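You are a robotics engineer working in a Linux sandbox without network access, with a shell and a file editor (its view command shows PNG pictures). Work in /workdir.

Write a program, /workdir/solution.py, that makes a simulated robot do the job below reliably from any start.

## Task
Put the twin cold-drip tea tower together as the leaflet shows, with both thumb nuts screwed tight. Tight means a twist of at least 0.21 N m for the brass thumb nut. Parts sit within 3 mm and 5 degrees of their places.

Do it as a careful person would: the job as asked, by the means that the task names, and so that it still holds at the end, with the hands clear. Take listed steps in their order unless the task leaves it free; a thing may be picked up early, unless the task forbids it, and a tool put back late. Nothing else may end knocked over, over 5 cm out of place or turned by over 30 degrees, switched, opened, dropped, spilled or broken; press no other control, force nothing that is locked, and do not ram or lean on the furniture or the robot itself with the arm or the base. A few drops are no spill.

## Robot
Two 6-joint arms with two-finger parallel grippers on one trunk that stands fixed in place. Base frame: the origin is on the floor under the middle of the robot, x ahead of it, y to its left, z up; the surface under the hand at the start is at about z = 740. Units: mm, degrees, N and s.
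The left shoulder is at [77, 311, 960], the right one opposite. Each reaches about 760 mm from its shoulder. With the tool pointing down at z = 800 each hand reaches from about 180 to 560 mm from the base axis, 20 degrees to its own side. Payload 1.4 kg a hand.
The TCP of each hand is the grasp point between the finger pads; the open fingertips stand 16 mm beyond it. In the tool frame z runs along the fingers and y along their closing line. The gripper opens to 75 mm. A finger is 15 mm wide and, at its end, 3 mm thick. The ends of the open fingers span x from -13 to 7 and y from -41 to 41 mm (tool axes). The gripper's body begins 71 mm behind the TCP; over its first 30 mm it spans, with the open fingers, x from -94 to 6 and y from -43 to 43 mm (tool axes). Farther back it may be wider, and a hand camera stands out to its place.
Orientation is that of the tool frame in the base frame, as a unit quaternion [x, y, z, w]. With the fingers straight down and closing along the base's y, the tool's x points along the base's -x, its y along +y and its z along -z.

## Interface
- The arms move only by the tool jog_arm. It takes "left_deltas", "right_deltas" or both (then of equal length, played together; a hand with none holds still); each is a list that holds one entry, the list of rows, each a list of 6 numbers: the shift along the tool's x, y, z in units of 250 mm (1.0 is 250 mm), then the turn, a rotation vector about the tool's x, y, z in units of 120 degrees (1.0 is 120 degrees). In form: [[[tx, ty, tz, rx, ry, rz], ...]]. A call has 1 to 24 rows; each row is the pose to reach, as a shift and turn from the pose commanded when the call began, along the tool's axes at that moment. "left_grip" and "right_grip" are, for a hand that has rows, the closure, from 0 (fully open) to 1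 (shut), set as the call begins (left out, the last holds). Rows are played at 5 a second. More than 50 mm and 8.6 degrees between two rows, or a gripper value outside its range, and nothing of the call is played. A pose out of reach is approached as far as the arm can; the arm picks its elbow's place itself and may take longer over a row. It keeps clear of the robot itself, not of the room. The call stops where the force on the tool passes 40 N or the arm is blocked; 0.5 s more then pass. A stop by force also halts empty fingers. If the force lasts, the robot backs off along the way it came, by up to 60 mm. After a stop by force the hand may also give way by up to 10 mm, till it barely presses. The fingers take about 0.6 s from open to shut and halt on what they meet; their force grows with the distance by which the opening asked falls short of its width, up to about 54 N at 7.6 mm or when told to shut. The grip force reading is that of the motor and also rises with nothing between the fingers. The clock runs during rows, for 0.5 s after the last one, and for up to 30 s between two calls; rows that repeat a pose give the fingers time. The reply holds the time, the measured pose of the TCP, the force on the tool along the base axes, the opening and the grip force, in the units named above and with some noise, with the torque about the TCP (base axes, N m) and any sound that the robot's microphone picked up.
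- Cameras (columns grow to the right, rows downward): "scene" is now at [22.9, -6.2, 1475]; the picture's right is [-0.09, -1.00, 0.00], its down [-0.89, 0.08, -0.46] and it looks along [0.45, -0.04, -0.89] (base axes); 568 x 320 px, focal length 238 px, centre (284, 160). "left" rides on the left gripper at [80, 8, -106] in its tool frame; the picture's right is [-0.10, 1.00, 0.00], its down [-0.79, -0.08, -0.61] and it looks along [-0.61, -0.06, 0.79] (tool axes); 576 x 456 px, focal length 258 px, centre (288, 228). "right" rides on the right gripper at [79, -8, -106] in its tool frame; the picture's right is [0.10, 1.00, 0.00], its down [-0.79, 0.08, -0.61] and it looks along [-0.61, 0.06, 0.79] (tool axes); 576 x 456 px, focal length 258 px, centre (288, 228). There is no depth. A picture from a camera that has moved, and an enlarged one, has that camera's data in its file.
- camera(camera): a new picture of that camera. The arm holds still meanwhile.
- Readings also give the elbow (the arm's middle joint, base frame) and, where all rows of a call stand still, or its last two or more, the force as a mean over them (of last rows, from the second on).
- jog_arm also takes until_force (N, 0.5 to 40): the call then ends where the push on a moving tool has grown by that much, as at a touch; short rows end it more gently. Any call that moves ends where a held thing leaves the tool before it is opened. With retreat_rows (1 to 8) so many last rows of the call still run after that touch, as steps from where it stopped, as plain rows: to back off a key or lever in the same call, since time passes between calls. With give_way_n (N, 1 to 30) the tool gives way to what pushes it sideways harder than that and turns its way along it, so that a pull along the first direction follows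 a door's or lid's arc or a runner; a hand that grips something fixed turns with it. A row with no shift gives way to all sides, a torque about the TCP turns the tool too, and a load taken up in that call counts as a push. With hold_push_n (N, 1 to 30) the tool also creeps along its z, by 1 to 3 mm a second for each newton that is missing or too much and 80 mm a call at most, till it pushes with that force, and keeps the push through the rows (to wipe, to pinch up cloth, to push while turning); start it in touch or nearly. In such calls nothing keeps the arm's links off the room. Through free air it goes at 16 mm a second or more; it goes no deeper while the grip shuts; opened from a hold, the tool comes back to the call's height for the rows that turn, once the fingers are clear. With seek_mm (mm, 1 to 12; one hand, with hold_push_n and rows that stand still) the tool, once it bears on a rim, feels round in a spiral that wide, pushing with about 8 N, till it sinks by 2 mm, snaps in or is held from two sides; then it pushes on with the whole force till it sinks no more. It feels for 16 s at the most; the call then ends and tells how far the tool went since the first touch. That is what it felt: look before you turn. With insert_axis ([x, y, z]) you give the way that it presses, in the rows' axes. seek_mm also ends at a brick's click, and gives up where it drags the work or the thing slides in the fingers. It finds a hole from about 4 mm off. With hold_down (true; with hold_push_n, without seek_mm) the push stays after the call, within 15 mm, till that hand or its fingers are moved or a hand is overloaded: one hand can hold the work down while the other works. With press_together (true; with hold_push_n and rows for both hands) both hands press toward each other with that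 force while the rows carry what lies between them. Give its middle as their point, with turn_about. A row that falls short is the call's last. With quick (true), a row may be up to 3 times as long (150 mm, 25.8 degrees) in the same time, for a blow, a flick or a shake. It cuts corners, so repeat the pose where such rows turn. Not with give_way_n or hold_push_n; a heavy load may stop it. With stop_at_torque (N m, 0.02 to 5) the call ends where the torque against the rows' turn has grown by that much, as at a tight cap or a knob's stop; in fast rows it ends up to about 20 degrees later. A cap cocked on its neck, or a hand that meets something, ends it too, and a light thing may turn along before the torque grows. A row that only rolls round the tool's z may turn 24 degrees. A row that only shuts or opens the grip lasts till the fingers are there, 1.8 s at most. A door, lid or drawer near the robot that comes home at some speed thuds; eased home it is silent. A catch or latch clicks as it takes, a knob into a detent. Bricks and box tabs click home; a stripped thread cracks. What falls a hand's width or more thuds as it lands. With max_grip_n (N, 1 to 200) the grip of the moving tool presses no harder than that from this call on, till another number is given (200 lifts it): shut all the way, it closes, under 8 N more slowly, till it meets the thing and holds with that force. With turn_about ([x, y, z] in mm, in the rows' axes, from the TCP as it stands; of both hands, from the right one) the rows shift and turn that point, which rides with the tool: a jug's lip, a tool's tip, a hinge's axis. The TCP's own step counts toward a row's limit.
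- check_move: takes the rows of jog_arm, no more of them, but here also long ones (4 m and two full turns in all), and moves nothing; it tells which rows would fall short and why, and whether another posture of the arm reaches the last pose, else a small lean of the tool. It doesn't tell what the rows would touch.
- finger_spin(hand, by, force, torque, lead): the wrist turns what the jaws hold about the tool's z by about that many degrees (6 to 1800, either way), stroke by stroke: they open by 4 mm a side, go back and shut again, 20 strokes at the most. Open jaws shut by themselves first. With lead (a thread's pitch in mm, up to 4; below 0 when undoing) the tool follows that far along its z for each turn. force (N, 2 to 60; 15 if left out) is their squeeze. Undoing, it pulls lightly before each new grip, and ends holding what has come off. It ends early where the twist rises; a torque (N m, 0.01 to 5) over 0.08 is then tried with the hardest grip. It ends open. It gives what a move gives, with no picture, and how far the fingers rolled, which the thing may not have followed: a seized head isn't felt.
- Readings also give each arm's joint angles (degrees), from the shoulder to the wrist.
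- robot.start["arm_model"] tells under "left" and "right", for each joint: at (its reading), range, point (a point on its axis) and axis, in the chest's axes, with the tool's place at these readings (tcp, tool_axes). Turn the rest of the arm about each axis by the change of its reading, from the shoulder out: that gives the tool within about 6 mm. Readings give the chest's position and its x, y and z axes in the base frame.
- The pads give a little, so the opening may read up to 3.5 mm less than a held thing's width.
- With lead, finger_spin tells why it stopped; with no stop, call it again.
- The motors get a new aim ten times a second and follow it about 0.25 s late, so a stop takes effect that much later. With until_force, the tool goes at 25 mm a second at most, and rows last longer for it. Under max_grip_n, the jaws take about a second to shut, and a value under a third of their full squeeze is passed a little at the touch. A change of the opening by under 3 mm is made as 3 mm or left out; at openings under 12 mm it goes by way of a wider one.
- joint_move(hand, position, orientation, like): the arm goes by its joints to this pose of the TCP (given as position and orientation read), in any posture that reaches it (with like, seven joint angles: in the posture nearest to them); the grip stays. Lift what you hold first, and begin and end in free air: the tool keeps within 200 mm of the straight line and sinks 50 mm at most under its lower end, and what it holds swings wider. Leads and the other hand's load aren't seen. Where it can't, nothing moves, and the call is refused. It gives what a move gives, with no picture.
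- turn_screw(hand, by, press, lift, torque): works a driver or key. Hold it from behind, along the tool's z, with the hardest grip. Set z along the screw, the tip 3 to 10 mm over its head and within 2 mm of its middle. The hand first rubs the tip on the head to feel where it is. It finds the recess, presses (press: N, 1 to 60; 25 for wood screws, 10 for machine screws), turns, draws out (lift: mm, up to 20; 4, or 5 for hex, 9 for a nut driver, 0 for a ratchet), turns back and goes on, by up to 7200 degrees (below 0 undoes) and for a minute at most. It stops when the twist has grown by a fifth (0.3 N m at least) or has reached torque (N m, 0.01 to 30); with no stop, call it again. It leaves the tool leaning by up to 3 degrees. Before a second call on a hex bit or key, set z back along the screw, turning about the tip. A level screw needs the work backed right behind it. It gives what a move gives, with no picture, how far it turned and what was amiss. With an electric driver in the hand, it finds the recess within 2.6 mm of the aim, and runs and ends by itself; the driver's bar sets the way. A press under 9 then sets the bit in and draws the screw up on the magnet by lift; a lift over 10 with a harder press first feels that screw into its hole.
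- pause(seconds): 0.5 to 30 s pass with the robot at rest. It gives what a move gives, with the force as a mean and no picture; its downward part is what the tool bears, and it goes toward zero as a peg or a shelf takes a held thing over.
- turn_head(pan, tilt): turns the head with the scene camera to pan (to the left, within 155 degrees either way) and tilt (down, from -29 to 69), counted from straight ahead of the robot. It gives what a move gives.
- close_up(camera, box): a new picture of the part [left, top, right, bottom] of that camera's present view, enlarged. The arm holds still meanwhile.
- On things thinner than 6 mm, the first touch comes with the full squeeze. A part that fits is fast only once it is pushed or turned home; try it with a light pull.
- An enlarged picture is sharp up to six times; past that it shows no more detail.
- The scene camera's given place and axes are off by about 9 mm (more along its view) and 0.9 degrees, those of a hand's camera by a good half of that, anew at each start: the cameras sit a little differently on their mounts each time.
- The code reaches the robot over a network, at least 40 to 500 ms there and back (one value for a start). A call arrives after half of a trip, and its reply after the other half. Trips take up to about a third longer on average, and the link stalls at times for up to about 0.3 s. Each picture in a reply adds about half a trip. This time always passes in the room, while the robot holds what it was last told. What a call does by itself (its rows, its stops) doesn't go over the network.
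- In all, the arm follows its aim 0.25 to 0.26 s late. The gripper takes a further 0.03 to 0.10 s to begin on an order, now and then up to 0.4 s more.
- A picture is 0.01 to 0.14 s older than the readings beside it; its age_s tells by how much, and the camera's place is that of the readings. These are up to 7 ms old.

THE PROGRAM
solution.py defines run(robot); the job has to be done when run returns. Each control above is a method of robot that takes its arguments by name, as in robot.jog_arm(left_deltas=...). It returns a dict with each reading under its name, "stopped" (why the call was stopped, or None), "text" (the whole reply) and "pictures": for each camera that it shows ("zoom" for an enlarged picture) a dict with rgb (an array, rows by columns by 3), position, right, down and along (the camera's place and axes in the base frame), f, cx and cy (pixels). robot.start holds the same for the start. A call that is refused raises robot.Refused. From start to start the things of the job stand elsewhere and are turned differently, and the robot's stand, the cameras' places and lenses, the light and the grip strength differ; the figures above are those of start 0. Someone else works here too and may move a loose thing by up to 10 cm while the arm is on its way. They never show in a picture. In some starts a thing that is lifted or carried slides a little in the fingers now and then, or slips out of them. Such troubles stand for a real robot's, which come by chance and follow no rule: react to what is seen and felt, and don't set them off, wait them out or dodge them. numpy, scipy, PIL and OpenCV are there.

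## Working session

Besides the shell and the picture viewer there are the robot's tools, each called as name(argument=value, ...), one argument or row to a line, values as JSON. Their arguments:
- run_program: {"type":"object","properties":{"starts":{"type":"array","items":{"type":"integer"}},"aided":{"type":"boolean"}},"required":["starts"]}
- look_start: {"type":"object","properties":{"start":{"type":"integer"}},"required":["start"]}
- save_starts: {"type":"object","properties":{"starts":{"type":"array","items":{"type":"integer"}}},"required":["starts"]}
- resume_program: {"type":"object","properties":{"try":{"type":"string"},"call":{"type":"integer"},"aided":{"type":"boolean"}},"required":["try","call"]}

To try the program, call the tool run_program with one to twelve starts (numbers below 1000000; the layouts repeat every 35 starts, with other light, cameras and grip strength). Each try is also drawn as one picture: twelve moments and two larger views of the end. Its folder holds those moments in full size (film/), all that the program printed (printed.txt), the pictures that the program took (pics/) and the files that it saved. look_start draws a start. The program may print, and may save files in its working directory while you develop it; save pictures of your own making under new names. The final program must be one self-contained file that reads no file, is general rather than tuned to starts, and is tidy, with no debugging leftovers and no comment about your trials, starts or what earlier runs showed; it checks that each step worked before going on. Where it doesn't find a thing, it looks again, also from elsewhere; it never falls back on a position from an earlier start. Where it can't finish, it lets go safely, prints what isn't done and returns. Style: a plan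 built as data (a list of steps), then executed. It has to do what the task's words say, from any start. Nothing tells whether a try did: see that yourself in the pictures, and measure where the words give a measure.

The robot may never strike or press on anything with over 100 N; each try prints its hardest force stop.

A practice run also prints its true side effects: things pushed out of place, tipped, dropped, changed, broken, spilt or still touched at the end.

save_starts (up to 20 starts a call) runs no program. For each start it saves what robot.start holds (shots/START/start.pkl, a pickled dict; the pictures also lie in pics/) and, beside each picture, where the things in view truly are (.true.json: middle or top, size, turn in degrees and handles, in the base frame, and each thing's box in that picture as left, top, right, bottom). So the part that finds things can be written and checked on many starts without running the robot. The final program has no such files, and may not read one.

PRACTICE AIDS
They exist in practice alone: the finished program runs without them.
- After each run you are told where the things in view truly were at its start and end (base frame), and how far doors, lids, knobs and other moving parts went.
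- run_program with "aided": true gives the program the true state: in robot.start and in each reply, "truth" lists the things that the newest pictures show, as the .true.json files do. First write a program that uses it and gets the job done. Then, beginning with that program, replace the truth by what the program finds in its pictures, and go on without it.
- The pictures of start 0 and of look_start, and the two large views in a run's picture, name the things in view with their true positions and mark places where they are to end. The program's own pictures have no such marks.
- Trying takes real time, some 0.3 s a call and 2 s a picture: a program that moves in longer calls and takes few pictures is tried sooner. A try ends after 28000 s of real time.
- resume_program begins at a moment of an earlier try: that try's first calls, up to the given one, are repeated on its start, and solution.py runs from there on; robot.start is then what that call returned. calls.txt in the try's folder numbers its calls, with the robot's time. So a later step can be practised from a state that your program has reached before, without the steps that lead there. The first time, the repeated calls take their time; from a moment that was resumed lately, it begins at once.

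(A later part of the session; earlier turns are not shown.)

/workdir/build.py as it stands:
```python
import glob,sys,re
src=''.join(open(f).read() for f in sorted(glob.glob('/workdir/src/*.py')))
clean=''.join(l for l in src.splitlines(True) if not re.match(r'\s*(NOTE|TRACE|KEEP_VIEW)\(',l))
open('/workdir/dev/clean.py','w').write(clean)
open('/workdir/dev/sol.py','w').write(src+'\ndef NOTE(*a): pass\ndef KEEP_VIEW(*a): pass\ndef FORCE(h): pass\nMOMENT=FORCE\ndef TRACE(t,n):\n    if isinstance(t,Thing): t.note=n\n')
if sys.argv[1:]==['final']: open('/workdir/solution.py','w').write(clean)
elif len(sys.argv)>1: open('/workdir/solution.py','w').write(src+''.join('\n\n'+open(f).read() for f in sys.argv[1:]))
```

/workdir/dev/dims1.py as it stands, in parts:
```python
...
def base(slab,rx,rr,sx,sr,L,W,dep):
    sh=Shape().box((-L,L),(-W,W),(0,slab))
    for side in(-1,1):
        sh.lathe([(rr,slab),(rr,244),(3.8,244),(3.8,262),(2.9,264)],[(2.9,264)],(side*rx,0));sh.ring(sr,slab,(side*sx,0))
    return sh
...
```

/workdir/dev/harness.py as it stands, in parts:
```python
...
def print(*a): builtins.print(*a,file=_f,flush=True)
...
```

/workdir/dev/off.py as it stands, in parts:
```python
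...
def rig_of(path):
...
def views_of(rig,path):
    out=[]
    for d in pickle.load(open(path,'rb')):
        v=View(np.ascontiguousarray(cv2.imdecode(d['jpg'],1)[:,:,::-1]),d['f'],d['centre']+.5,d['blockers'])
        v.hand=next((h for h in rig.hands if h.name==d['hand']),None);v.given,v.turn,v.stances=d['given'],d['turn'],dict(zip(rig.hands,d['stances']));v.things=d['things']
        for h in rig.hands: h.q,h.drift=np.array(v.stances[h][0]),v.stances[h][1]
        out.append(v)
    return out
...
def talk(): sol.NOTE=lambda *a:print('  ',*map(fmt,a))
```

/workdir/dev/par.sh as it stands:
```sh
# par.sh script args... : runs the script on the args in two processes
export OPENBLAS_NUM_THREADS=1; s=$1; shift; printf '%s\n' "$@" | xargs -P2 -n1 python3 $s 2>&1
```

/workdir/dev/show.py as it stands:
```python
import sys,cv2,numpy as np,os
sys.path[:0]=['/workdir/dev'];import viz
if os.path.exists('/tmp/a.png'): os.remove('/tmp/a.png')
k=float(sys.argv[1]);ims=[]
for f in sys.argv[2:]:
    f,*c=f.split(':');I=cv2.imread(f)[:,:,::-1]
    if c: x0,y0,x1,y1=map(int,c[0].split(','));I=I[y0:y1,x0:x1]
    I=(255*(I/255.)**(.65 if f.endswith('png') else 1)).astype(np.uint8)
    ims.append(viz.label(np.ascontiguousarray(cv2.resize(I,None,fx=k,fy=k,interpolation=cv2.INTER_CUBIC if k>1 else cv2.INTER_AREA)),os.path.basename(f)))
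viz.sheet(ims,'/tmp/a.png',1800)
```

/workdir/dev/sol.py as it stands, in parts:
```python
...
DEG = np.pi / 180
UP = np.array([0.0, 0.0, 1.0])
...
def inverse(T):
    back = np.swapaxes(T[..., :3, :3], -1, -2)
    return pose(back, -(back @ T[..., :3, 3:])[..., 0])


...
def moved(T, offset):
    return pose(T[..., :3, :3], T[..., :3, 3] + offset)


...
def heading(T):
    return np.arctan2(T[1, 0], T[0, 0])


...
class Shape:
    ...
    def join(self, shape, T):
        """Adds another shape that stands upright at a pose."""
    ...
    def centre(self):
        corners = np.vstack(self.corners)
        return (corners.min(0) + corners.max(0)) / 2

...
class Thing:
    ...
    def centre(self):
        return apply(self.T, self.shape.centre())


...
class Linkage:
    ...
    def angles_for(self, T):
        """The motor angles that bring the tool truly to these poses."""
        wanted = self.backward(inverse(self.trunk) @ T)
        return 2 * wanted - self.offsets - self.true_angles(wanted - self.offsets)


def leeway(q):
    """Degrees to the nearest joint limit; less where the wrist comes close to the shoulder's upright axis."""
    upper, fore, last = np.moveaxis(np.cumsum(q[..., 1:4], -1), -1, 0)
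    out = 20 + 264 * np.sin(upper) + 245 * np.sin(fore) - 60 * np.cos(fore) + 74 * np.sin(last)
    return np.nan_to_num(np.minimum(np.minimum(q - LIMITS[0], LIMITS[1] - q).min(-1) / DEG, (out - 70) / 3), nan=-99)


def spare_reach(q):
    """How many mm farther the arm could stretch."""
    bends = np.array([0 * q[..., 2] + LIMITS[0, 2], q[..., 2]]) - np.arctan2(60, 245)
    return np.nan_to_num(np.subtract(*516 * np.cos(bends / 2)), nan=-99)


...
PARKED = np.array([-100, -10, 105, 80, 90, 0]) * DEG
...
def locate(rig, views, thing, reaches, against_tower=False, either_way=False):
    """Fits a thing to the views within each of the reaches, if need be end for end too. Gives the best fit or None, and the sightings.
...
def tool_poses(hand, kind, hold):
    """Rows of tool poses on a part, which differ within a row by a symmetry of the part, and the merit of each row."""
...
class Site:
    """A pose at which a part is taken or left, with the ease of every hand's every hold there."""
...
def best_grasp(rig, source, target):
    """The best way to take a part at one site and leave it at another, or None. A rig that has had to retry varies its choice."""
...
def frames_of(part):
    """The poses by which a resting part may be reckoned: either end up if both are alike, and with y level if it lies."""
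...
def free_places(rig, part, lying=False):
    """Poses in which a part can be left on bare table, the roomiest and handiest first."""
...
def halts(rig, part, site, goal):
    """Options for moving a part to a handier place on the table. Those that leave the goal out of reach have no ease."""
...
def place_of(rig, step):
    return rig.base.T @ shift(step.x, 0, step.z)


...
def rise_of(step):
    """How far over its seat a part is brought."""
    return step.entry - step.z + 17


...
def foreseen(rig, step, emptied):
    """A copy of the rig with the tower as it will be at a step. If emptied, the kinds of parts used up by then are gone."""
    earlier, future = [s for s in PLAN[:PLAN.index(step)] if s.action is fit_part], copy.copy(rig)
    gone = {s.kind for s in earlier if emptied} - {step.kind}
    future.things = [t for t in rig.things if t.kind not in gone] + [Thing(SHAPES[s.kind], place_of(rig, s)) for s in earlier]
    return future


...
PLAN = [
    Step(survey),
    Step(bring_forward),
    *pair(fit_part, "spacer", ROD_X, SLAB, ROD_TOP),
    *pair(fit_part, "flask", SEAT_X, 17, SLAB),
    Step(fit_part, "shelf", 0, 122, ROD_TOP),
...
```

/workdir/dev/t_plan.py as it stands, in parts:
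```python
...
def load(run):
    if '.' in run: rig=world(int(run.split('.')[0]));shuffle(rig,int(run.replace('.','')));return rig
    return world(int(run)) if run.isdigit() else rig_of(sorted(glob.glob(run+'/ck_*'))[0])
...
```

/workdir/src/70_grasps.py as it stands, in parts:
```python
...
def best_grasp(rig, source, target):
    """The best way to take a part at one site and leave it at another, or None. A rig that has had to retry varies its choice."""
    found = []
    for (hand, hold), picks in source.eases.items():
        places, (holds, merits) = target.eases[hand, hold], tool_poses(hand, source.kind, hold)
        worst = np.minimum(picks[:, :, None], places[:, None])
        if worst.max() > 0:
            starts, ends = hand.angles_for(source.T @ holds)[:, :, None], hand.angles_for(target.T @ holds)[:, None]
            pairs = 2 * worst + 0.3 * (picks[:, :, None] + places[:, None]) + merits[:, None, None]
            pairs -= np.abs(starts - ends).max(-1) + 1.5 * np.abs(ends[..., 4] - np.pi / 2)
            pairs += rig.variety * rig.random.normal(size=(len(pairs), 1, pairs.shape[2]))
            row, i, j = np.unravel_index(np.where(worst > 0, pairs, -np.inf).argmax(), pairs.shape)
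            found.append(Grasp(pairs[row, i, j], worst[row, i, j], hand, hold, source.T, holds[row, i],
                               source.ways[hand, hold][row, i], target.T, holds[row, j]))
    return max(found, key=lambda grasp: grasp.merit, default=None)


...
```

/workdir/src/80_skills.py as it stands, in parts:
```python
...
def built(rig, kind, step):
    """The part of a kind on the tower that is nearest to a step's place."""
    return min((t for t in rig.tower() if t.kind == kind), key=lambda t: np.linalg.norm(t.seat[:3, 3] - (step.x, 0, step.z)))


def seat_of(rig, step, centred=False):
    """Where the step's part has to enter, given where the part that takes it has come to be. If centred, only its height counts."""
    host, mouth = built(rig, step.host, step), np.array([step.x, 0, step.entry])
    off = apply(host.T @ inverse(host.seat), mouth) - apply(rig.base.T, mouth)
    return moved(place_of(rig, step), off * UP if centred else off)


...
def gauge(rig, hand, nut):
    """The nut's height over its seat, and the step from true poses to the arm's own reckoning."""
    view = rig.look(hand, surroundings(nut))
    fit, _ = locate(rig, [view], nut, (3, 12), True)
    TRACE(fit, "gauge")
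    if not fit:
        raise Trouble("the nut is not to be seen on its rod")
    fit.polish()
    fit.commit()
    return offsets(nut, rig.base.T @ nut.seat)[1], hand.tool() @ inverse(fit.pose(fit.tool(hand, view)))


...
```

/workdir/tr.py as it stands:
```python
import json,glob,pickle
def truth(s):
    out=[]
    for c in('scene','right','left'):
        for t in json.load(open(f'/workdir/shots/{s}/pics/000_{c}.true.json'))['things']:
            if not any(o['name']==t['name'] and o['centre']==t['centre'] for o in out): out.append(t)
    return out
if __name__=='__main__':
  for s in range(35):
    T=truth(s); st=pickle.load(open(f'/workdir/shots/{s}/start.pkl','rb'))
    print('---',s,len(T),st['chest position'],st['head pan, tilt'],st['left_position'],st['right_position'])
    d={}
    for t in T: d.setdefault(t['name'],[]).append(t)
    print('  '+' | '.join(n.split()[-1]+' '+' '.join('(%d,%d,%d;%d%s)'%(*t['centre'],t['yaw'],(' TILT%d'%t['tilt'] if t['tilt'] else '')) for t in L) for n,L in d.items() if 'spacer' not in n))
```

resume_program(
  try="035_start256",
  call=450,
  aided=true,
)

```text
start 256: the program ran to its end; ended at 953 s after 117 calls; force stops 0; side effects: none; picture: runs/036_start256/film.png
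truly, at the start (base frame, mm): slate tower base middle [472.0, -17.0, 872.0], turned 93.0 degrees; walnut shelf middle [336.0, 320.0, 758.0], turned -94.0 degrees; walnut shelf middle [425.0, 314.0, 758.0], turned -94.0 degrees; bamboo spacer middle [510.0, 358.0, 798.0], turned -92.0 degrees; bamboo spacer middle [505.0, 238.0, 798.0], turned -92.0 degrees; glass flask middle [595.0, -150.0, 779.0], turned 27.0 degrees; amber leaf chamber middle [451.0, -410.0, 776.0], turned 167.0 degrees; steel filter middle [359.0, -369.0, 774.0], turned -171.0 degrees; blue water tank middle [617.0, 42.0, 786.0], turned -75.0 degrees; walnut lid middle [337.0, -469.0, 749.0], turned -88.0 degrees; drip needle middle [565.0, 236.0, 790.0], turned -92.0 degrees; bamboo spacer middle [508.0, 298.0, 798.0], turned -92.0 degrees; bamboo spacer middle [503.0, 178.0, 798.0], turned -92.0 degrees; glass flask middle [469.0, -304.0, 779.0], turned 23.0 degrees; amber leaf chamber middle [653.0, -497.0, 776.0], turned -156.0 degrees; steel filter middle [310.0, -233.0, 774.0], turned -118.0 degrees
truly, at the end (base frame, mm): slate tower base middle [472.0, -17.0, 872.0], turned 93.0 degrees; walnut shelf middle [471.0, -17.0, 868.0], turned 93.0 degrees; walnut shelf middle [423.0, 310.0, 758.0], turned -94.0 degrees; bamboo spacer middle [510.0, 358.0, 798.0], turned -92.0 degrees; bamboo spacer middle [467.0, 95.0, 812.0], turned -117.0 degrees; glass flask middle [471.0, 27.0, 796.0], turned 70.0 degrees; amber leaf chamber middle [473.0, -61.0, 890.0], turned -130.0 degrees; steel filter middle [359.0, -369.0, 774.0], turned -171.0 degrees; blue water tank middle [351.0, -101.0, 786.0], turned -60.0 degrees; walnut lid middle [337.0, -469.0, 749.0], turned -88.0 degrees; drip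 needle middle [565.0, 236.0, 790.0], turned -92.0 degrees; bamboo spacer middle [508.0, 298.0, 798.0], turned -92.0 degrees; bamboo spacer middle [477.0, -128.0, 812.0], turned -132.0 degrees; glass flask middle [475.0, -62.0, 796.0], turned 71.0 degrees; amber leaf chamber middle [469.0, 28.0, 890.0], turned -59.0 degrees; steel filter middle [310.0, -233.0, 774.0], turned -118.0 degrees
```

```bash
cd /workdir; grep -v "locate\|flipped\|head \|doubt" runs/036_start256/out.txt | cut -c1-170 | head -70; grep chamber runs/036_start256/truth.txt | head -24
```

```text
STEP 8 fit part: chamber at 45 mm along, 114 mm up
  #457 confirm ch:0.80/285 | ch:0.67/162
  #457 confirmed [0.46 0.8 0.3 -0.09 -0.25 -2.48]
fit part: chamber at 45 mm along, 114 mm up: no hand can take the chamber to its place
  #467 tower 2 0.83 558 [0.23 -0.12 0 0 0 -0.15]
  #471 confirm ch:0.60/263 | ch:0.67/161
  #471 confirmed [-0.01 -0.04 -0.08 0.21 0.35 -3.07]
fit part: chamber at 45 mm along, 114 mm up: no hand can take the chamber to its place
  #481 tower 2 0.83 558 [0.24 -0.07 0 0 0 -0.12]
  #481 nudge [34.61 -5.21 0] 0 0.00 False
  #481 nudge [-5.21 -34.61 0] 0 0.00 False
  #481 nudge [5.21 34.61 -0] 0 0.00 False
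  #481 nudge [13.39 89 -0] 0 0.00 False
  #481 nudge [22.32 148.33 -0] 0 4.83 True
  #481 nudge [-5.21 -34.61 0] 0.79 3.43 True
  #481 nudge [5.21 34.61 -0] -0.79 9.54 True
  #485 confirm ch:0.76/231 | ch:0.67/161
  #485 confirmed [-0.16 0.33 -0.04 -0.16 -0.26 0.1]
  #490 at grasp [0.7 -1.17 -0.98 -0.07 -0.03 0.35]
  #495 confirm ch:0.75/313 | ch:0.71/171
  #495 confirmed [0.51 -4.69 -3.42 -21.64 -1.67 0.21]
  #495 nudge [29.78 -18.39 -0] 0 0.00 False
  #495 nudge [76.58 -47.28 -0] 0 0.00 False
  #495 nudge [127.64 -78.79 -0] 0 0.00 False
  #495 nudge [18.39 29.78 -0] 0 0.00 False
  #495 nudge [47.28 76.58 -0] 0 0.00 False
  #495 nudge [-18.39 -29.78 0] 0.79 0.00 False
  #495 nudge [18.39 29.78 -0] -0.79 19.60 True
  #495 nudge [18.39 29.78 -0] 0.79 0.00 False
  #499 confirm ch:0.67/267 | ch:0.63/132
  #499 confirmed [-0.86 0.19 -0.08 -0.29 0.02 -0.09]
  #503 at grasp [0.32 -0.38 0.11 -0.04 -0.19 0.28]
  #508 confirm ch:0.55/317 | ch:0.48/92
  #508 confirmed [-4.18 -10.98 -0.63 -23.23 7.62 -0.09]
  #508 grasp right 17.14 7.84 [624.58 -365.48 767.76] [46 46 0] 140.00 [0 0 46] [302 68.82 763]
  #511 confirm ch:0.73/340 | ch:0.71/117
  #511 confirmed [-5.26 3.8 0 8.99 8.25 0.01]
  #517 at grasp [-0.03 -0.53 -4.75 0.11 0.36 0.45]
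  #518 shut [-0.72 -1.36 -4.41 0.43 0.31 0.53] 44.20
  #526 put down [-1.32 -0.59 3.12 0.17 -1.03 0.13]
  #529 grasp left 25.55 11.50 [304.07 71.23 763] [60 46 0] 90.00 [0 0 60] [466.95 33.7 853.32]
  #534 confirm ch:0.79/274 | ch:0.56/182
  #534 confirmed [-0.29 0.42 2.8 -0.7 0.08 1.51]
  #537 at grasp [-0.58 1.84 0.77 -0.28 0.1 -0.3]
  #538 shut [-0.42 1.39 0.98 -0.16 -0.1 -0.19] 44.50
  #540 tower 2 0.83 470 [0.13 -0.07 0 0 0 -0.02]
  #545 sight ch:0.55/225 TW:0.79/218 sh:0.96/27 | ch:0.89/14 TW:0.86/251 sh:0.91/43
  #549 sight ch:0.84/225 TW:0.91/207 sh:0.95/125 | ch:0.00/0 TW:0.89/52 sh:0.00/3
  #549 hover 13.88 9.28 [2.99 -13.56 29.28 -12.78 -1.69 1.43]
  #553 sight ch:0.86/226 TW:0.90/247 sh:0.90/131 | ch:0.00/0 TW:0.72/89 sh:0.90/27
  #553 hover 1.24 5.49 [0.79 -0.95 25.49 -0.1 -0.08 -0.06]
  #554 lower 13 17.50 height 12.44 [0.5 -0.63 12.44 -0.11 -0.02 0.04] [-0.2 0.7 0.3]
  #556 sight ch:0.83/189 TW:0.86/354 sh:0.91/126 | ch:0.00/0 TW:0.81/74 sh:0.91/22
  #556 entered? [1.09 12.23] 20
  #556 home? 0.66 12.23
  #557 lower 0 3.50 height 1.20 [0.93 -1.63 1.2 -0.42 0 0.31] [0.2 -0.5 1.6]
  #559 sight ch:0.83/175 TW:0.85/383 sh:0.85/100 | ch:0.00/0 TW:0.82/69 sh:0.90/20
  #559 home? 0.50 1.27
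  #564 seated TW:0.89/494 ch:0.90/234 | TW:0.00/0 ch:0.00/0
  #564 seated 0.98 0.04 [0.02 1.06 -0.02 0.12 -0.03 -0]
CK done 8 [#564 t941 real618 cpu31 200MB]
FINISHED
END [#567 t953 real623 cpu31 200MB]
#0 amber leaf chamber [473.0, -61.0, 890.0] -130.0 0
#0 amber leaf chamber [631.0, -374.0, 763.0] -9.0 90
#491 amber leaf chamber [639.0, -358.0, 763.0] -32.0 91
#492 amber leaf chamber [637.0, -358.0, 763.0] -32.0 90
#504 amber leaf chamber [652.0, -350.0, 763.0] -45.0 90
#518 amber leaf chamber [654.0, -351.0, 763.0] -46.0 90
#519 amber leaf chamber [650.0, -348.0, 789.0] -46.0 91
#520 amber leaf chamber [304.0, 129.0, 1269.0] -19.0 66
#521 amber leaf chamber [324.0, 93.0, 796.0] -31.0 90
#524 amber leaf chamber [324.0, 94.0, 766.0] -32.0 93
#525 amber leaf chamber [325.0, 96.0, 769.0] -32.0 92
#526 amber leaf chamber [328.0, 100.0, 763.0] -32.0 91
#538 amber leaf chamber [326.0, 100.0, 763.0] -29.0 90
#539 amber leaf chamber [320.0, 102.0, 774.0] -26.0 56
#541 amber leaf chamber [134.0, 568.0, 971.0] -8.0 39
#542 amber leaf chamber [503.0, 29.0, 1028.0] -59.0 30
#543 amber leaf chamber [495.0, 39.0, 922.0] -59.0 30
#545 amber leaf chamber [495.0, 39.0, 921.0] -59.0 30
#546 amber leaf chamber [473.0, 31.0, 913.0] -58.0 13
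#547 amber leaf chamber [475.0, 30.0, 918.0] -58.0 13
#548 amber leaf chamber [474.0, 31.0, 918.0] -58.0 13
#549 amber leaf chamber [474.0, 31.0, 917.0] -58.0 13
#550 amber leaf chamber [468.0, 29.0, 915.0] -59.0 0
#551 amber leaf chamber [470.0, 29.0, 915.0] -59.0 0
```

```bash
cd /workdir; f(){ grep -v "locate\|flipped\|head \|doubt" runs/035_start$1/out.txt | grep -B$3 -A$4 "$2" | cut -c1-190; echo ----; }; f 254 "keeps the hand" 4 10; f 255 "missed the nut" 10 8; f 257 "missed the chamber" 5 9; f 259 "no hand can" 4 8;  grep -h " pull " runs/035_*/out.txt | awk '{print $3,$4,$7}' | paste - - - - | head -40
```

```text
  #836 grasp left 14.53 5.46 [310.31 -123.43 740] [18.5 57 6] 50.00 [0 4.6 22.36] [491.97 97.2 1051.26]
  #842 confirm li:0.91/136 | li:0.90/65
  #842 confirmed [0.26 -0.89 -0.13 0.1 0.01 0]
  #847 at grasp [-5.02 3.66 -2.03 -0.35 -0.49 0.12]
fit part: lid at -45 mm along, 311 mm up: something keeps the hand from the lid
  #859 tower 2 0.75 1065 [-0.81 -0.26 0 0 0 0.03]
  #859 gone lid [310.58 -124.34 749.37] 0.15 52
  #859 found lid [356.78 -163.49 749.47] 0.08 [0.9 1.02 53] 1.85
  #859 grasp left 17.35 5.05 [356.77 -163.49 739.97] [18.5 57 6] 40.00 [-3.73 1 23.1] [491.97 97.2 1051.26]
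  #863 confirm li:0.90/120 | li:0.00/0
  #863 confirmed [1.48 -0.74 0.01 -0.03 -0 -0]
  #866 at grasp [-0.52 0.32 0.29 -0.03 0.06 -0.31]
  #867 shut [-0.12 0.56 0.82 -0.06 -0.19 -0.29] 55.50
  #869 tower 2 0.76 651 [0.19 -0.35 0 0 0 -0.04]
  #873 sight li:0.84/99 TW:0.80/159 ta:0.62/229 | li:0.76/46 TW:0.75/282 ta:0.66/192
----
  #721 gauge TW:0.83/112 nu:0.78/98
  #721 nut height 8.02 1
  #722 stroke None [-0.15 -0.21 -0.04] [-8.9 2.9 0] 28.70 -129.48
  #724 stroke None [0.02 -0.23 0.23] [-12.2 1.6 0.2] 28.70 -129.17
  #726 stroke None [0.03 -0.01 0] [-2.9 -0.3 -0.2] 28.90 -129.26
  #728 gauge TW:0.63/124 nu:0.72/107
  #728 nut height 11.28 2
   STOP 729 jog_arm stopped in row 15 (left hand): the held thing left the tool; the commanded pose is now the measured one
   TEXT 729 ['stopped in row 15 (left hand): the held thing left the tool; the commanded pose is now the measured one']
  #729 stroke stopped in row 15 (left hand): the held thing left the tool; the commanded pose is now the measured one [-0.07 -0.07 -0.01] [0.4 -0.8 -0.8] 0.00 -66.29
screw tight: nut at -112 mm along, 246 mm up: the fingers missed the nut
  #743 tower 2 0.82 761 [-0.05 0.71 0 0 0 0.02]
  #743 stroke plan right 129.60 50.00
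  #746 gauge TW:0.72/66 nu:0.73/114
  #748 gauge TW:0.86/113 nu:0.80/119
  #748 nut height 0.01 1
  #749 stroke None [0 0.08 0.18] [-2.3 -10.5 -2.3] 29.60 -128.79
   STOP 752 jog_arm stopped in row 8 (right hand): the torque grew by the amount asked; the commanded pose is now the measured one
   TEXT 752 ['stopped in row 8 (right hand): the torque grew by the amount asked; the commanded pose is now the measured one']
----
  #249 grasp right 29.07 12.00 [391.06 -624.33 738.52] [60 46 0] 10.00 [0 0 60] [371.46 -166.24 854.47]
  #253 confirm ch:0.84/261 | ch:0.78/132
  #253 confirmed [-2.38 -0.12 0.98 -0.33 0.22 0]
  #256 at grasp [0.45 1.17 0.09 0.21 0.17 -0.08]
  #257 shut [0.1 1.46 1.92 -0.12 -0.12 0.2] 0.00
fit part: chamber at -45 mm along, 114 mm up: the fingers missed the chamber
  #266 tower 2 0.85 533 [-0.38 0.63 0 0 0 -0.02]
  #266 found chamber [356.71 -561.44 768.56] 50.43 [0.67 0.69 79] 1.30
  #266 grasp right 29.84 12.00 [354.61 -533.77 745.63] [60 46 0] 60.00 [0 0 60] [371.46 -166.24 854.47]
  #269 confirm ch:0.80/296 | ch:0.65/146
  #269 confirmed [1.47 1.6 -0.05 1.75 -4.96 -0.92]
  #274 at grasp [0.79 1 -0.7 -0.02 0.14 -0.29]
  #275 shut [1.25 0.62 1.42 -0.03 0.12 -0.45] 44.60
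  #277 tower 2 0.86 482 [-0.29 0.64 0 0 0 0.02]
  #281 sight ch:0.79/213 TW:0.90/100 sh:0.92/146 | ch:0.00/0 TW:0.90/211 sh:0.92/100
----
CK done 9 [#370 t734 real743 cpu79 248MB]
STEP 10 fit part: filter at 45 mm along, 139 mm up
  #374 confirm fi:0.84/186 | fi:0.00/0
  #374 confirmed [1.85 -0.47 0.15 0.25 -0.21 0]
fit part: filter at 45 mm along, 139 mm up: no hand can take the filter to its place
  #382 tower 2 0.83 698 [-0.07 -0.29 0 0 0 0.03]
  #382 grasp right -2.55 1.53 [174.9 -286.93 738.83] [60 13 13] 50.00 [9.62 -2.58 68.36] [345.09 -187.27 879.63]
  #385 confirm fi:0.71/217 | fi:0.00/0
  #385 confirmed [-1.02 -1.38 0.25 -0.24 0.26 -0]
  #388 at grasp [1.27 -1.08 1.73 -0.1 0.25 -0.05]
  #389 shut [1.17 -1.25 1.62 -0.06 0.15 -0.16] 11.40
  #391 tower 2 0.83 661 [0.03 -0.19 0 0 0 0.01]
  #396 sight fi:0.80/78 TW:0.87/150 ch:0.79/13 | fi:0.00/0 TW:0.00/0 ch:0.00/0
----
1.80 15.00 16.06	1.80 45.00 46.12	1.80 75.00 80.28	1.80 105.00 111.09
1.80 15.00 15.58	1.80 45.00 47.8	1.80 75.00 82.05	1.80 105.00 112.49
1.80 15.00 14.13	1.80 45.00 45.61	1.80 75.00 80.02	1.80 105.00 110.11
1.80 15.00 15.71	1.80 45.00 46.36	1.80 75.00 83.46	1.80 105.00 113.55
1.80 15.00 17.52	1.80 45.00 49.55	1.80 75.00 81.51	1.80 105.00 112.73
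1.80 15.00 16.03	1.80 45.00 46.4	1.80 75.00 82.22	1.80 105.00 115.2
1.80 15.00 13.02	1.80 45.00 43.02	1.80 75.00 76.21	1.80 105.00 108
1.80 15.00 12.98	1.80 45.00 43.97	1.80 75.00 80.27	1.80 105.00 112.17
1.80 15.00 14.43	1.80 45.00 46.49	1.80 75.00 80.13	1.80 105.00 112.75
1.80 15.00 17.16	1.80 45.00 46.43	1.80 75.00 85.87	1.80 105.00 116
1.80 15.00 15.78	1.80 45.00 47.33	1.80 75.00 85.25	1.80 105.00 115.5
1.80 15.00 16.18	1.80 45.00 48.08	1.80 75.00 85.8	1.80 105.00 116.16
1.80 15.00 16.14	1.80 45.00 46.6	1.80 75.00 83.55	1.80 105.00 114.31
1.80 15.00 14.38	1.80 45.00 46.93	1.80 75.00 79.84	1.80 105.00 112.02
1.80 15.00 15.45	1.80 45.00 47.49	1.80 75.00 77.88	1.80 105.00 110.59
1.80 15.00 15.25	1.80 45.00 47.9	1.80 75.00 83.81	1.80 105.00 113.37
1.80 15.00 15.11	1.80 45.00 46.44	1.80 75.00 80.39	1.80 105.00 111.36
1.80 15.00 15.08	1.80 45.00 45.99	1.80 75.00 78.58	1.80 105.00 109.46
1.80 15.00 15.76	1.80 45.00 48.36	1.80 75.00 82.42	1.80 105.00 114.53
1.80 15.00 15.95	1.80 45.00 46.45	1.80 75.00 81.73	1.80 105.00 111.93
```

```bash
cd /workdir; timeout 570 bash dev/par.sh dev/t_plan.py $(cat dev/layouts.txt | cut -d' ' -f1-18) runs/035_start256 runs/035_start265
```

```text
028_start105 0 [443   2] 141 TA~:R-70/11>(320,-175) 36s
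028_start107 2 [364 -24] -125 DRAG:l60 LI:R-30/10>(595,-400) 68s
028_start108 3 [250 -34] 101 CH~:R90/10>(563,-418) LI:R-10/12>(445,-125) 40s
028_start110 5 [388  25] 93 TA~:R120/12>(297,-185) 41s
028_start109 4 [461  23] -105 BLOCKER TA:L30/12>(370,175) SH~:L0@0/7>(270,75) sh:r48@60/2 DRAG:l59 SH:L0@0/9>(270,-25) 69s
028_start111 6 [443 -31] -132 SH:L0@30/9>(345,75) 27s
028_start112 7 [411 151] -178  33s
028_start113 8 [404 -38] 90  30s
028_start114 9 [488  57] -107  26s
028_start115 10 [348 -93] -103 CH~:R130/7>(302,-343) 45s
028_start116 11 [464 -10] 93 TA:R60/12>(320,100) sh:l48@60/1 32s
029_start117 12 [ 382 -120] 93  30s
029_start119 14 [ 349 -139] -90 FI:L-10/12>(470,400) FI:R-40/9>(245,-350) LI:R0/12>(320,-475) 32s
029_start118 13 [317 -53] 141 DRAG:l60 SH:L0@60/9>(320,425) 65s
029_start120 15 [447 -87] 90 TA:L70/12>(370,450) 33s
029_start122 17 [461   7] 93 FL:L50/12>(320,125) 32s
029_start121 16 [354 -82] 96 DRAG:l60 60s
035_start256 11 [469 -11] 93 TA:R60/12>(345,-100) sh:l48@60/1 29s
029_start123 18 [421   4] -159  33s
035_start265 20 [490 -36] 162  32s
```

```bash
cd /workdir; timeout 570 bash dev/par.sh dev/t_plan.py $(cat dev/layouts.txt | cut -d' ' -f19-) 25 30 31 32 34
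```

```text
029_start125 20 [494 -37] 162 sh:r48@60/2 32s
029_start124 19 [432 -42] 155 DRAG:l60 SH:L32@50/7>(295,-200) 69s
029_start126 21 [330 -33] 91 FL:L-10/7>(445,75) FI:R-20/10>(545,-400) LI:R-30/9>(595,-475) 40s
029_start127 22 [323  44] 91 FI:L0/12>(470,150) 28s
029_start128 23 [442  60] -162 DRAG:r60 70s
030_start141 1 [480  49] -106 TA:L50/12>(395,175) FL:R50/12>(295,-75) BLOCKER TA:R40/12>(420,-375) SH:L0@0/9>(320,-25) DRAG:r46 SH:R-8@80/6>(295,-25) 76s
030_start145 5 [393  21] 92 BLOCKER LI:R20/12>(570,-275) TA~:R120/12>(297,-210) 31s
030_start164 24 [416 -37] 100 FL:R-10/12>(270,-50) SH:L8@0/8>(295,-125) SH:R52@60/8>(270,-150) 35s
032_start166 26 [460 -13] 100 FL:R-10/12>(345,-400) sh:l48@60/2 BLOCKER LI:L40/12>(395,175) SH:R56@130/5>(295,-100) 35s
032_start167 27 [339 145] -170  30s
030_start168 28 [487  35] -109 LI:R20/12>(295,-50) 40s
030_start173 33 [354 -11] -173  33s
25 25 [425 -28] -162  23s
030_start169 29 [333 -82] 179 DRAG:r60 75s
30 30 [400 -40] 90  24s
31 31 [491  78] 91  21s
34 34 [346  34] 177  24s
32 32 [465 -83] 92 FI:R40/12>(470,-325) SH:L0@30/9>(270,-25) 36s
```

```bash
cd /workdir; cat > /tmp/t.py <<'E'
import sys;sys.path[:0]=['/workdir/dev']
from off import *
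import t_plan
for run in sys.argv[1:]:
    rig=t_plan.load('/workdir/'+run);st=PLAN[6];fut=foreseen(rig,st,True)
    for h in rig.hands: h.q=h.aim=PARKED
    part=[t for t in rig.things if t.kind=='shelf'][0];seat=place_of(rig,st)
    g=Site(fut,part,seat,rise_of(st),False);print(run,rig.base.T[:2,3],heading(rig.base.T)/DEG)
    out=[]
    for (h,hold),e in g.eases.items():
        H=tool_poses(h,'shelf',hold)[0]
        for r,i in zip(*np.where(e>0)):
            T=seat@H[r,i];q=h.angles_for(moved(T,rise_of(st)*UP));q0=h.angles_for(T)
            out.append((e[r,i],h.name,hold.height,round(abs(H[r,i,0,3])),round(np.degrees(np.arccos(-T[2,2]))),round(np.degrees(np.arctan2(T[1,2],T[0,2]))),'lee',round(float(min(leeway(q),leeway(q0)))),'spare',round(float(spare_reach(q)))))
    for o in sorted(out,reverse=True)[:7]: print('  %.1f'%o[0],*o[1:])
E
OPENBLAS_NUM_THREADS=1 python3 /tmp/t.py runs/035_start256 runs/035_start265 runs/029_start125 runs/028_start109 runs/032_start166; python3 dev/show.py 0.6 runs/035_start255/v/0721_gauge.jpg runs/035_start255/v/0728_gauge.jpg runs/035_start255/v/0748_gauge.jpg; grep "gauge\|nut height" runs/035_start255/out.txt | head -24; grep nut runs/035_start255/truth.txt | tail -12
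```

```text
runs/035_start256 [469.89 -11.13] 93.01658601324928
  12.0 left 14 126 64 -87 lee 20 spare 83
  12.0 left 14 126 60 -87 lee 25 spare 74
  12.0 left 9 126 64 -87 lee 20 spare 86
  12.0 left 9 126 60 -87 lee 25 spare 77
  11.0 left 14 126 56 -87 lee 27 spare 66
  9.5 left 9 126 56 -87 lee 28 spare 69
  6.4 left 9 126 52 -87 lee 25 spare 61
runs/035_start265 [490.32 -36.39] 162.42367231578072
  11.5 right 14 126 64 -18 lee 23 spare 88
  11.5 right 14 126 60 -18 lee 28 spare 80
  11.5 right 9 126 64 -18 lee 23 spare 91
  11.5 right 9 126 60 -18 lee 28 spare 84
  11.5 left 14 126 64 -18 lee 38 spare 185
  11.5 left 14 126 60 -18 lee 42 spare 168
  11.5 left 9 126 64 -18 lee 38 spare 188
runs/029_start125 [494.28 -37.94] 162.04429528880738
  11.5 right 14 126 64 -18 lee 23 spare 87
  11.5 right 14 126 60 -18 lee 28 spare 79
  11.5 right 9 126 64 -18 lee 23 spare 90
  11.5 right 9 126 60 -18 lee 28 spare 82
  11.5 left 14 126 64 -18 lee 39 spare 185
  11.5 left 14 126 60 -18 lee 42 spare 169
  11.5 left 9 126 64 -18 lee 38 spare 189
runs/028_start109 [461.7   23.78] -105.18070499598147
  12.0 right 14 126 64 75 lee 32 spare 151
  12.0 right 14 126 60 75 lee 36 spare 137
  12.0 right 9 126 64 75 lee 32 spare 155
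  12.0 right 9 126 60 75 lee 36 spare 141
  11.0 right 14 126 56 75 lee 39 spare 124
  9.5 right 9 126 56 75 lee 39 spare 127
  6.4 right 9 126 52 75 lee 43 spare 114
runs/032_start166 [460.95 -13.45] 100.25002702584648
  12.0 left 14 126 64 -80 lee 25 spare 130
  12.0 left 14 126 60 -80 lee 28 spare 118
  12.0 left 9 126 64 -80 lee 25 spare 134
  12.0 left 9 126 60 -80 lee 28 spare 122
  11.0 left 14 126 56 -80 lee 32 spare 107
  9.5 left 9 126 56 -80 lee 32 spare 110
  6.4 left 9 126 52 -80 lee 36 spare 99
  #684 gauge TW:0.89/38 nu:0.83/126
  #686 gauge TW:0.88/127 nu:0.87/121
  #686 nut height 7.57 1
  #693 gauge TW:0.80/123 nu:0.82/121
  #693 nut height 6.23 0
  #700 gauge TW:0.78/124 nu:0.79/119
  #700 nut height 4.98 0
  #707 gauge TW:0.78/114 nu:0.78/120
  #707 nut height 3.61 0
  #714 gauge TW:0.80/112 nu:0.79/120
  #714 nut height 2.16 0
  #721 gauge TW:0.83/112 nu:0.78/98
  #721 nut height 8.02 1
  #728 gauge TW:0.63/124 nu:0.72/107
  #728 nut height 11.28 2
  #746 gauge TW:0.72/66 nu:0.73/114
  #748 gauge TW:0.86/113 nu:0.80/119
  #748 nut height 0.01 1
  #761 gauge TW:0.86/112 nu:0.75/119
  #764 gauge TW:0.85/224 nu:0.85/122
  #766 gauge TW:0.72/280 nu:0.89/120
  #766 nut height 7.59 1
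  #773 gauge TW:0.75/271 nu:0.86/120
  #773 nut height 6.31 0
#938 walnut lid [338.0, -141.0, 1073.0] -18.0 0
#941 walnut lid [336.0, -139.0, 1073.0] -18.0 0
#942 walnut lid [337.0, -140.0, 1072.0] -17.0 0
#945 walnut lid [339.0, -139.0, 1067.0] -17.0 1
#946 walnut lid [337.0, -140.0, 1065.0] -17.0 0
#947 walnut shelf [351.0, -92.0, 868.0] -103.0 0
#947 walnut lid [339.0, -139.0, 1064.0] -17.0 0
#950 walnut lid [340.0, -137.0, 1062.0] -17.0 0
#954 walnut lid [340.0, -137.0, 1060.0] -17.0 0
#987 walnut shelf [351.0, -93.0, 980.0] -103.0 0
#1025 walnut lid [341.0, -137.0, 1060.0] -17.0 0
#1027 walnut lid [341.0, -136.0, 1060.0] -17.0 0
```

View /tmp/a.png

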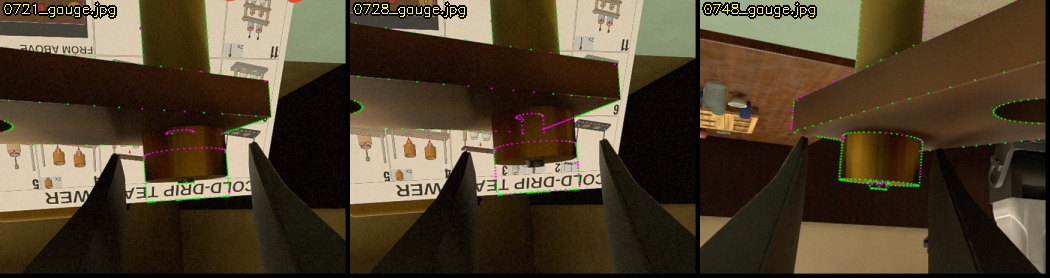

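```bash
cd /workdir; cat > /tmp/e.py <<'E'
import sys
sys.path[:0]=['dev'];from ed import sub
sub('80_skills.py','fit, _ = locate(rig, [view], nut, (3, 12), True)','fit, _ = locate(rig, [view], nut, (2, 3.5, 12), True)')
sub('70_grasps.py','pairs = 2 * worst + 0.3 *','pairs = 2 * worst - 2.5 * np.maximum(4 - worst, 0) + 0.3 *')
E
python3 /tmp/e.py; python3 build.py; cat > /tmp/t.py <<'E'
import sys;sys.path[:0]=['/workdir/dev']
from off import *
run='/workdir/runs/035_start255'
rig=rig_of(sorted(glob.glob(run+'/ck_06*'))[-1]);talk()
n=built(rig,'nut',PLAN[16]);n.seat=inverse(rig.base.T) @ seat_of(rig, PLAN[16], centred=True)
for k in ('0686','0693','0700','0707','0714','0721','0728'):
    v=views_of(rig,run+f'/v/{k}_gauge.pkl')[0];rig.look=lambda *a:v
    print(k,gauge(rig,v.hand,n)[0])
E
OPENBLAS_NUM_THREADS=1 python3 /tmp/t.py; ALL=1 bash dev/par.sh dev/t_plan.py runs/035_start256 runs/035_start265 runs/029_start125 runs/028_start109 runs/032_start166 runs/028_start116 runs/030_start164 runs/034_start236
```

```text
      locate nut 2 [0.85] [121]
      locate nut 3.50 [0.85] [121]
0686 7.565006986353183
      locate nut 2 [0.82] [121]
      locate nut 3.50 [0.82] [121]
0693 6.256866308630606
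      locate nut 2 [0.81] [119]
      locate nut 3.50 [0.8] [119]
0700 4.920373945340771
      locate nut 2 [0.76] [121]
      locate nut 3.50 [0.76] [120]
0707 3.5982877023193396
      locate nut 2 [0.78] [120]
      locate nut 3.50 [0.78] [120]
0714 2.2227485471521504
      locate nut 2 [0.74] [111]
      locate nut 3.50 [0.78] [98]
0721 7.9754385897712154
      locate nut 2 [0.71] [108]
      locate nut 3.50 [0.72] [107]
0728 11.13202173110983
035_start256 11 [469 -11] 93 TA:R60/12>(345,-100) sp:l60/5 sp:l60/5 fl:r0/12 fl:r60/8 sh:l48@60/1 ch:r50/12 ch:r50/12 fi:l40/12 fi:r40/12 sp:l60/5 sp:l40/5 sh:l48@0/6 nu:l80/11 nu:l80/11 S:r49/122 S:l49/129 ta:r40/12 ta:r60/11 li:r50/5 li:r50/5 ne:l80/11 ne:l80/10 35s
035_start265 20 [490 -36] 162 sp:r60/5 sp:l60/5 fl:r40/12 fl:r60/8 sh:r48@80/3 ch:r50/12 ch~:r90/5 fi:r40/12 fi:r30/12 sp:l80/5 sp:l40/5 sh:l52@0/8 nu:l80/11 nu:l80/11 S:r50/79 S:r50/129 ta:r50/12 ta:r40/12 li:r50/5 li:r50/5 ne:l80/11 ne:l80/11 38s
029_start125 20 [494 -37] 162 sp:r60/5 sp:l60/5 fl:r40/12 fl:r60/8 SH:L8@0/8>(270,-150) sh:l56@130/6 ch:r50/12 ch~:r90/5 fi:r40/12 fi:r30/12 sp:l80/5 sp:l40/5 sh:l52@0/8 nu:l80/11 nu:l80/11 S:r50/79 S:r49/129 ta:r50/12 ta:r40/12 li:r50/5 li:r50/5 ne:l80/11 ne:l80/11 40s
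028_start109 4 [461  23] -105 sp:l60/5 sp:l60/5 fl:l60/12 BLOCKER TA:L30/12>(370,175) fl:r-10/9 SH~:L0@0/7>(270,75) SH:R52@0/8>(595,-475) sh:r56@130/6 ch:r40/12 ch~:r-40/12 fi:l30/12 fi:l50/11 sp:l40/5 sp:l50/5 DRAG:l59 SH:L0@0/9>(270,-25) sh:r52@0/8 nu:l80/11 nu:l80/11 S:l50/129 S:r50/129 ta:l40/12 ta:r40/12 li:r50/5 li:r50/5 ne:l70/9 ne:l70/9 79s
032_start166 26 [460 -13] 100 sp:l60/5 sp:l60/5 fl:r-30/12 FL:R-10/12>(345,-400) fl:r40/12 SH:R36@30/7>(320,-325) sh:l56@130/6 ch:l60/12 ch:r50/12 fi:r30/12 fi:r40/12 sp:l60/5 sp:l30/5 BLOCKER LI:L40/12>(395,175) SH:R56@130/5>(295,-100) sh:l52@0/8 nu:l80/11 nu:l80/11 S:r49/122 S:l50/136 ta:l50/12 ta~:r90/12 li:r50/5 li:l50/5 ne:l70/9 ne:l70/9 52s
028_start116 11 [464 -10] 93 TA:R60/12>(320,100) sp:l60/5 sp:l60/5 fl:r0/12 fl:r40/12 sh:l48@60/1 ch:r50/12 ch:r50/12 fi:l40/12 fi:r40/12 sp:l60/5 sp:l40/5 sh:l48@0/6 nu:l80/11 nu:l80/11 S:r49/122 S:l49/129 ta:r40/12 ta:r60/11 li:r50/5 li:r50/5 ne:l80/11 ne:l80/10 25s
030_start164 24 [416 -37] 100 sp:l60/5 sp:l60/5 fl:r0/12 FL:R-10/12>(270,-50) fl:r40/12 SH:L8@0/8>(295,-125) sh:r48@80/8 ch:r50/12 ch:l-30/12 fi:r30/12 fi:r30/12 sp:l60/5 sp:l30/5 SH:R52@60/8>(270,-150) sh:l52@0/8 nu:l80/11 nu:l80/11 S:r49/136 S:l49/129 ta:r30/12 ta~:r100/12 li:r50/5 li:r50/5 ne:l80/11 ne:l80/10 27s
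034_start236 26 [456 -15] 101 sp:l60/5 sp:l60/5 fl:r-30/12 FL:R-10/12>(345,-400) fl:r40/12 SH:R12@60/6>(295,-325) sh:l56@130/6 ch:l60/12 ch:r50/12 fi:r30/12 fi:r40/12 sp:l60/5 sp:l30/5 DRAG:l59 sh:l44@0/8 nu:l80/11 nu:l80/11 S:r49/122 S:l50/136 ta:l50/12 ta~:r90/12 li:l50/5 li:r50/5 ne:l80/10 ne:l70/9 74s
```

```bash
cd /workdir; sed -i 's/nut, (2, 3.5, 12), True)/nut, (1.5, 2, 12), True)/' src/80_skills.py; python3 build.py; OPENBLAS_NUM_THREADS=1 python3 /tmp/t.py | tail -9; cat > /tmp/t2.py <<'E'
import sys;sys.path[:0]=['/workdir/dev']
from off import *
import t_plan
for run in sys.argv[1:]:
    rig=rig_of(run);st=PLAN[6]
    for h in rig.hands: h.q=h.aim=PARKED
    seat=seat_of(rig,st)
    for part in [t for t in rig.things if t.kind=='shelf']:
        site=Site(rig,part,frames_of(part)[0],40);goal=Site(rig,part,seat,rise_of(st),False)
        g=best_grasp(rig,site,goal);print(part.centre(),'direct',g and (g.merit,g.ease))
        out=[]
        for (h,hold),e in goal.eases.items():
            H=tool_poses(h,'shelf',hold)[0]
            for r,i in zip(*np.where(e>0)):
                T=seat@H[r,i];out.append((round(e[r,i],1),h.name[0],hold.height,round(abs(H[r,i,0,3])),round(np.degrees(np.arccos(-T[2,2])))))
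        print(*[' '.join(map(str,o))+';' for o in sorted(out,reverse=True)])
        print(len(free_places(rig,part)))
        for o in halts(rig,part,site,goal): print('   halt',round(o.merit,1),round(o.ease,1),o.grasp.target[:2,3],round(heading(o.grasp.target)/DEG))
E
OPENBLAS_NUM_THREADS=1 python3 /tmp/t2.py runs/035_start256/ck_0222.pkl
```

```text
      locate nut 1.50 [0.78] [120]
      locate nut 2 [0.78] [120]
0714 2.2691892269419895
      locate nut 1.50 [0.73] [111]
      locate nut 2 [0.73] [111]
0721 1.0043528327029208
      locate nut 1.50 [0.73] [119]
      locate nut 2 [0.73] [119]
0728 0.17579705751666097
[421.76 319.96 755.08] direct (np.float64(-15.355368638644014), np.float64(1.0442998472004092))
12.0 l 14 126 64; 12.0 l 14 126 60; 12.0 l 9 126 64; 12.0 l 9 126 60; 11.0 l 14 126 56; 9.5 l 9 126 56; 6.4 l 9 126 52; 3.8 l 14 126 52; 2.2 l 9 61 48; 1.0 l 14 61 48; 0.7 r 9 126 64; 0.5 r 14 84 40; 0.5 l 14 84 40; 0.2 r 9 126 60;
1
[330.81 325.36 756.61] direct (np.float64(-16.085666421696633), np.float64(1.0442998472004092))
12.0 l 14 126 64; 12.0 l 14 126 60; 12.0 l 9 126 64; 12.0 l 9 126 60; 11.0 l 14 126 56; 9.5 l 9 126 56; 6.4 l 9 126 52; 3.8 l 14 126 52; 2.2 l 9 61 48; 1.0 l 14 61 48; 0.7 r 9 126 64; 0.5 r 14 84 40; 0.5 l 14 84 40; 0.2 r 9 126 60;
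1
```

```bash
cd /workdir; python3 build.py dev/harness.py; rm -rf old/src_i; cp -r src old/src_i
```

```text
(no output)
```

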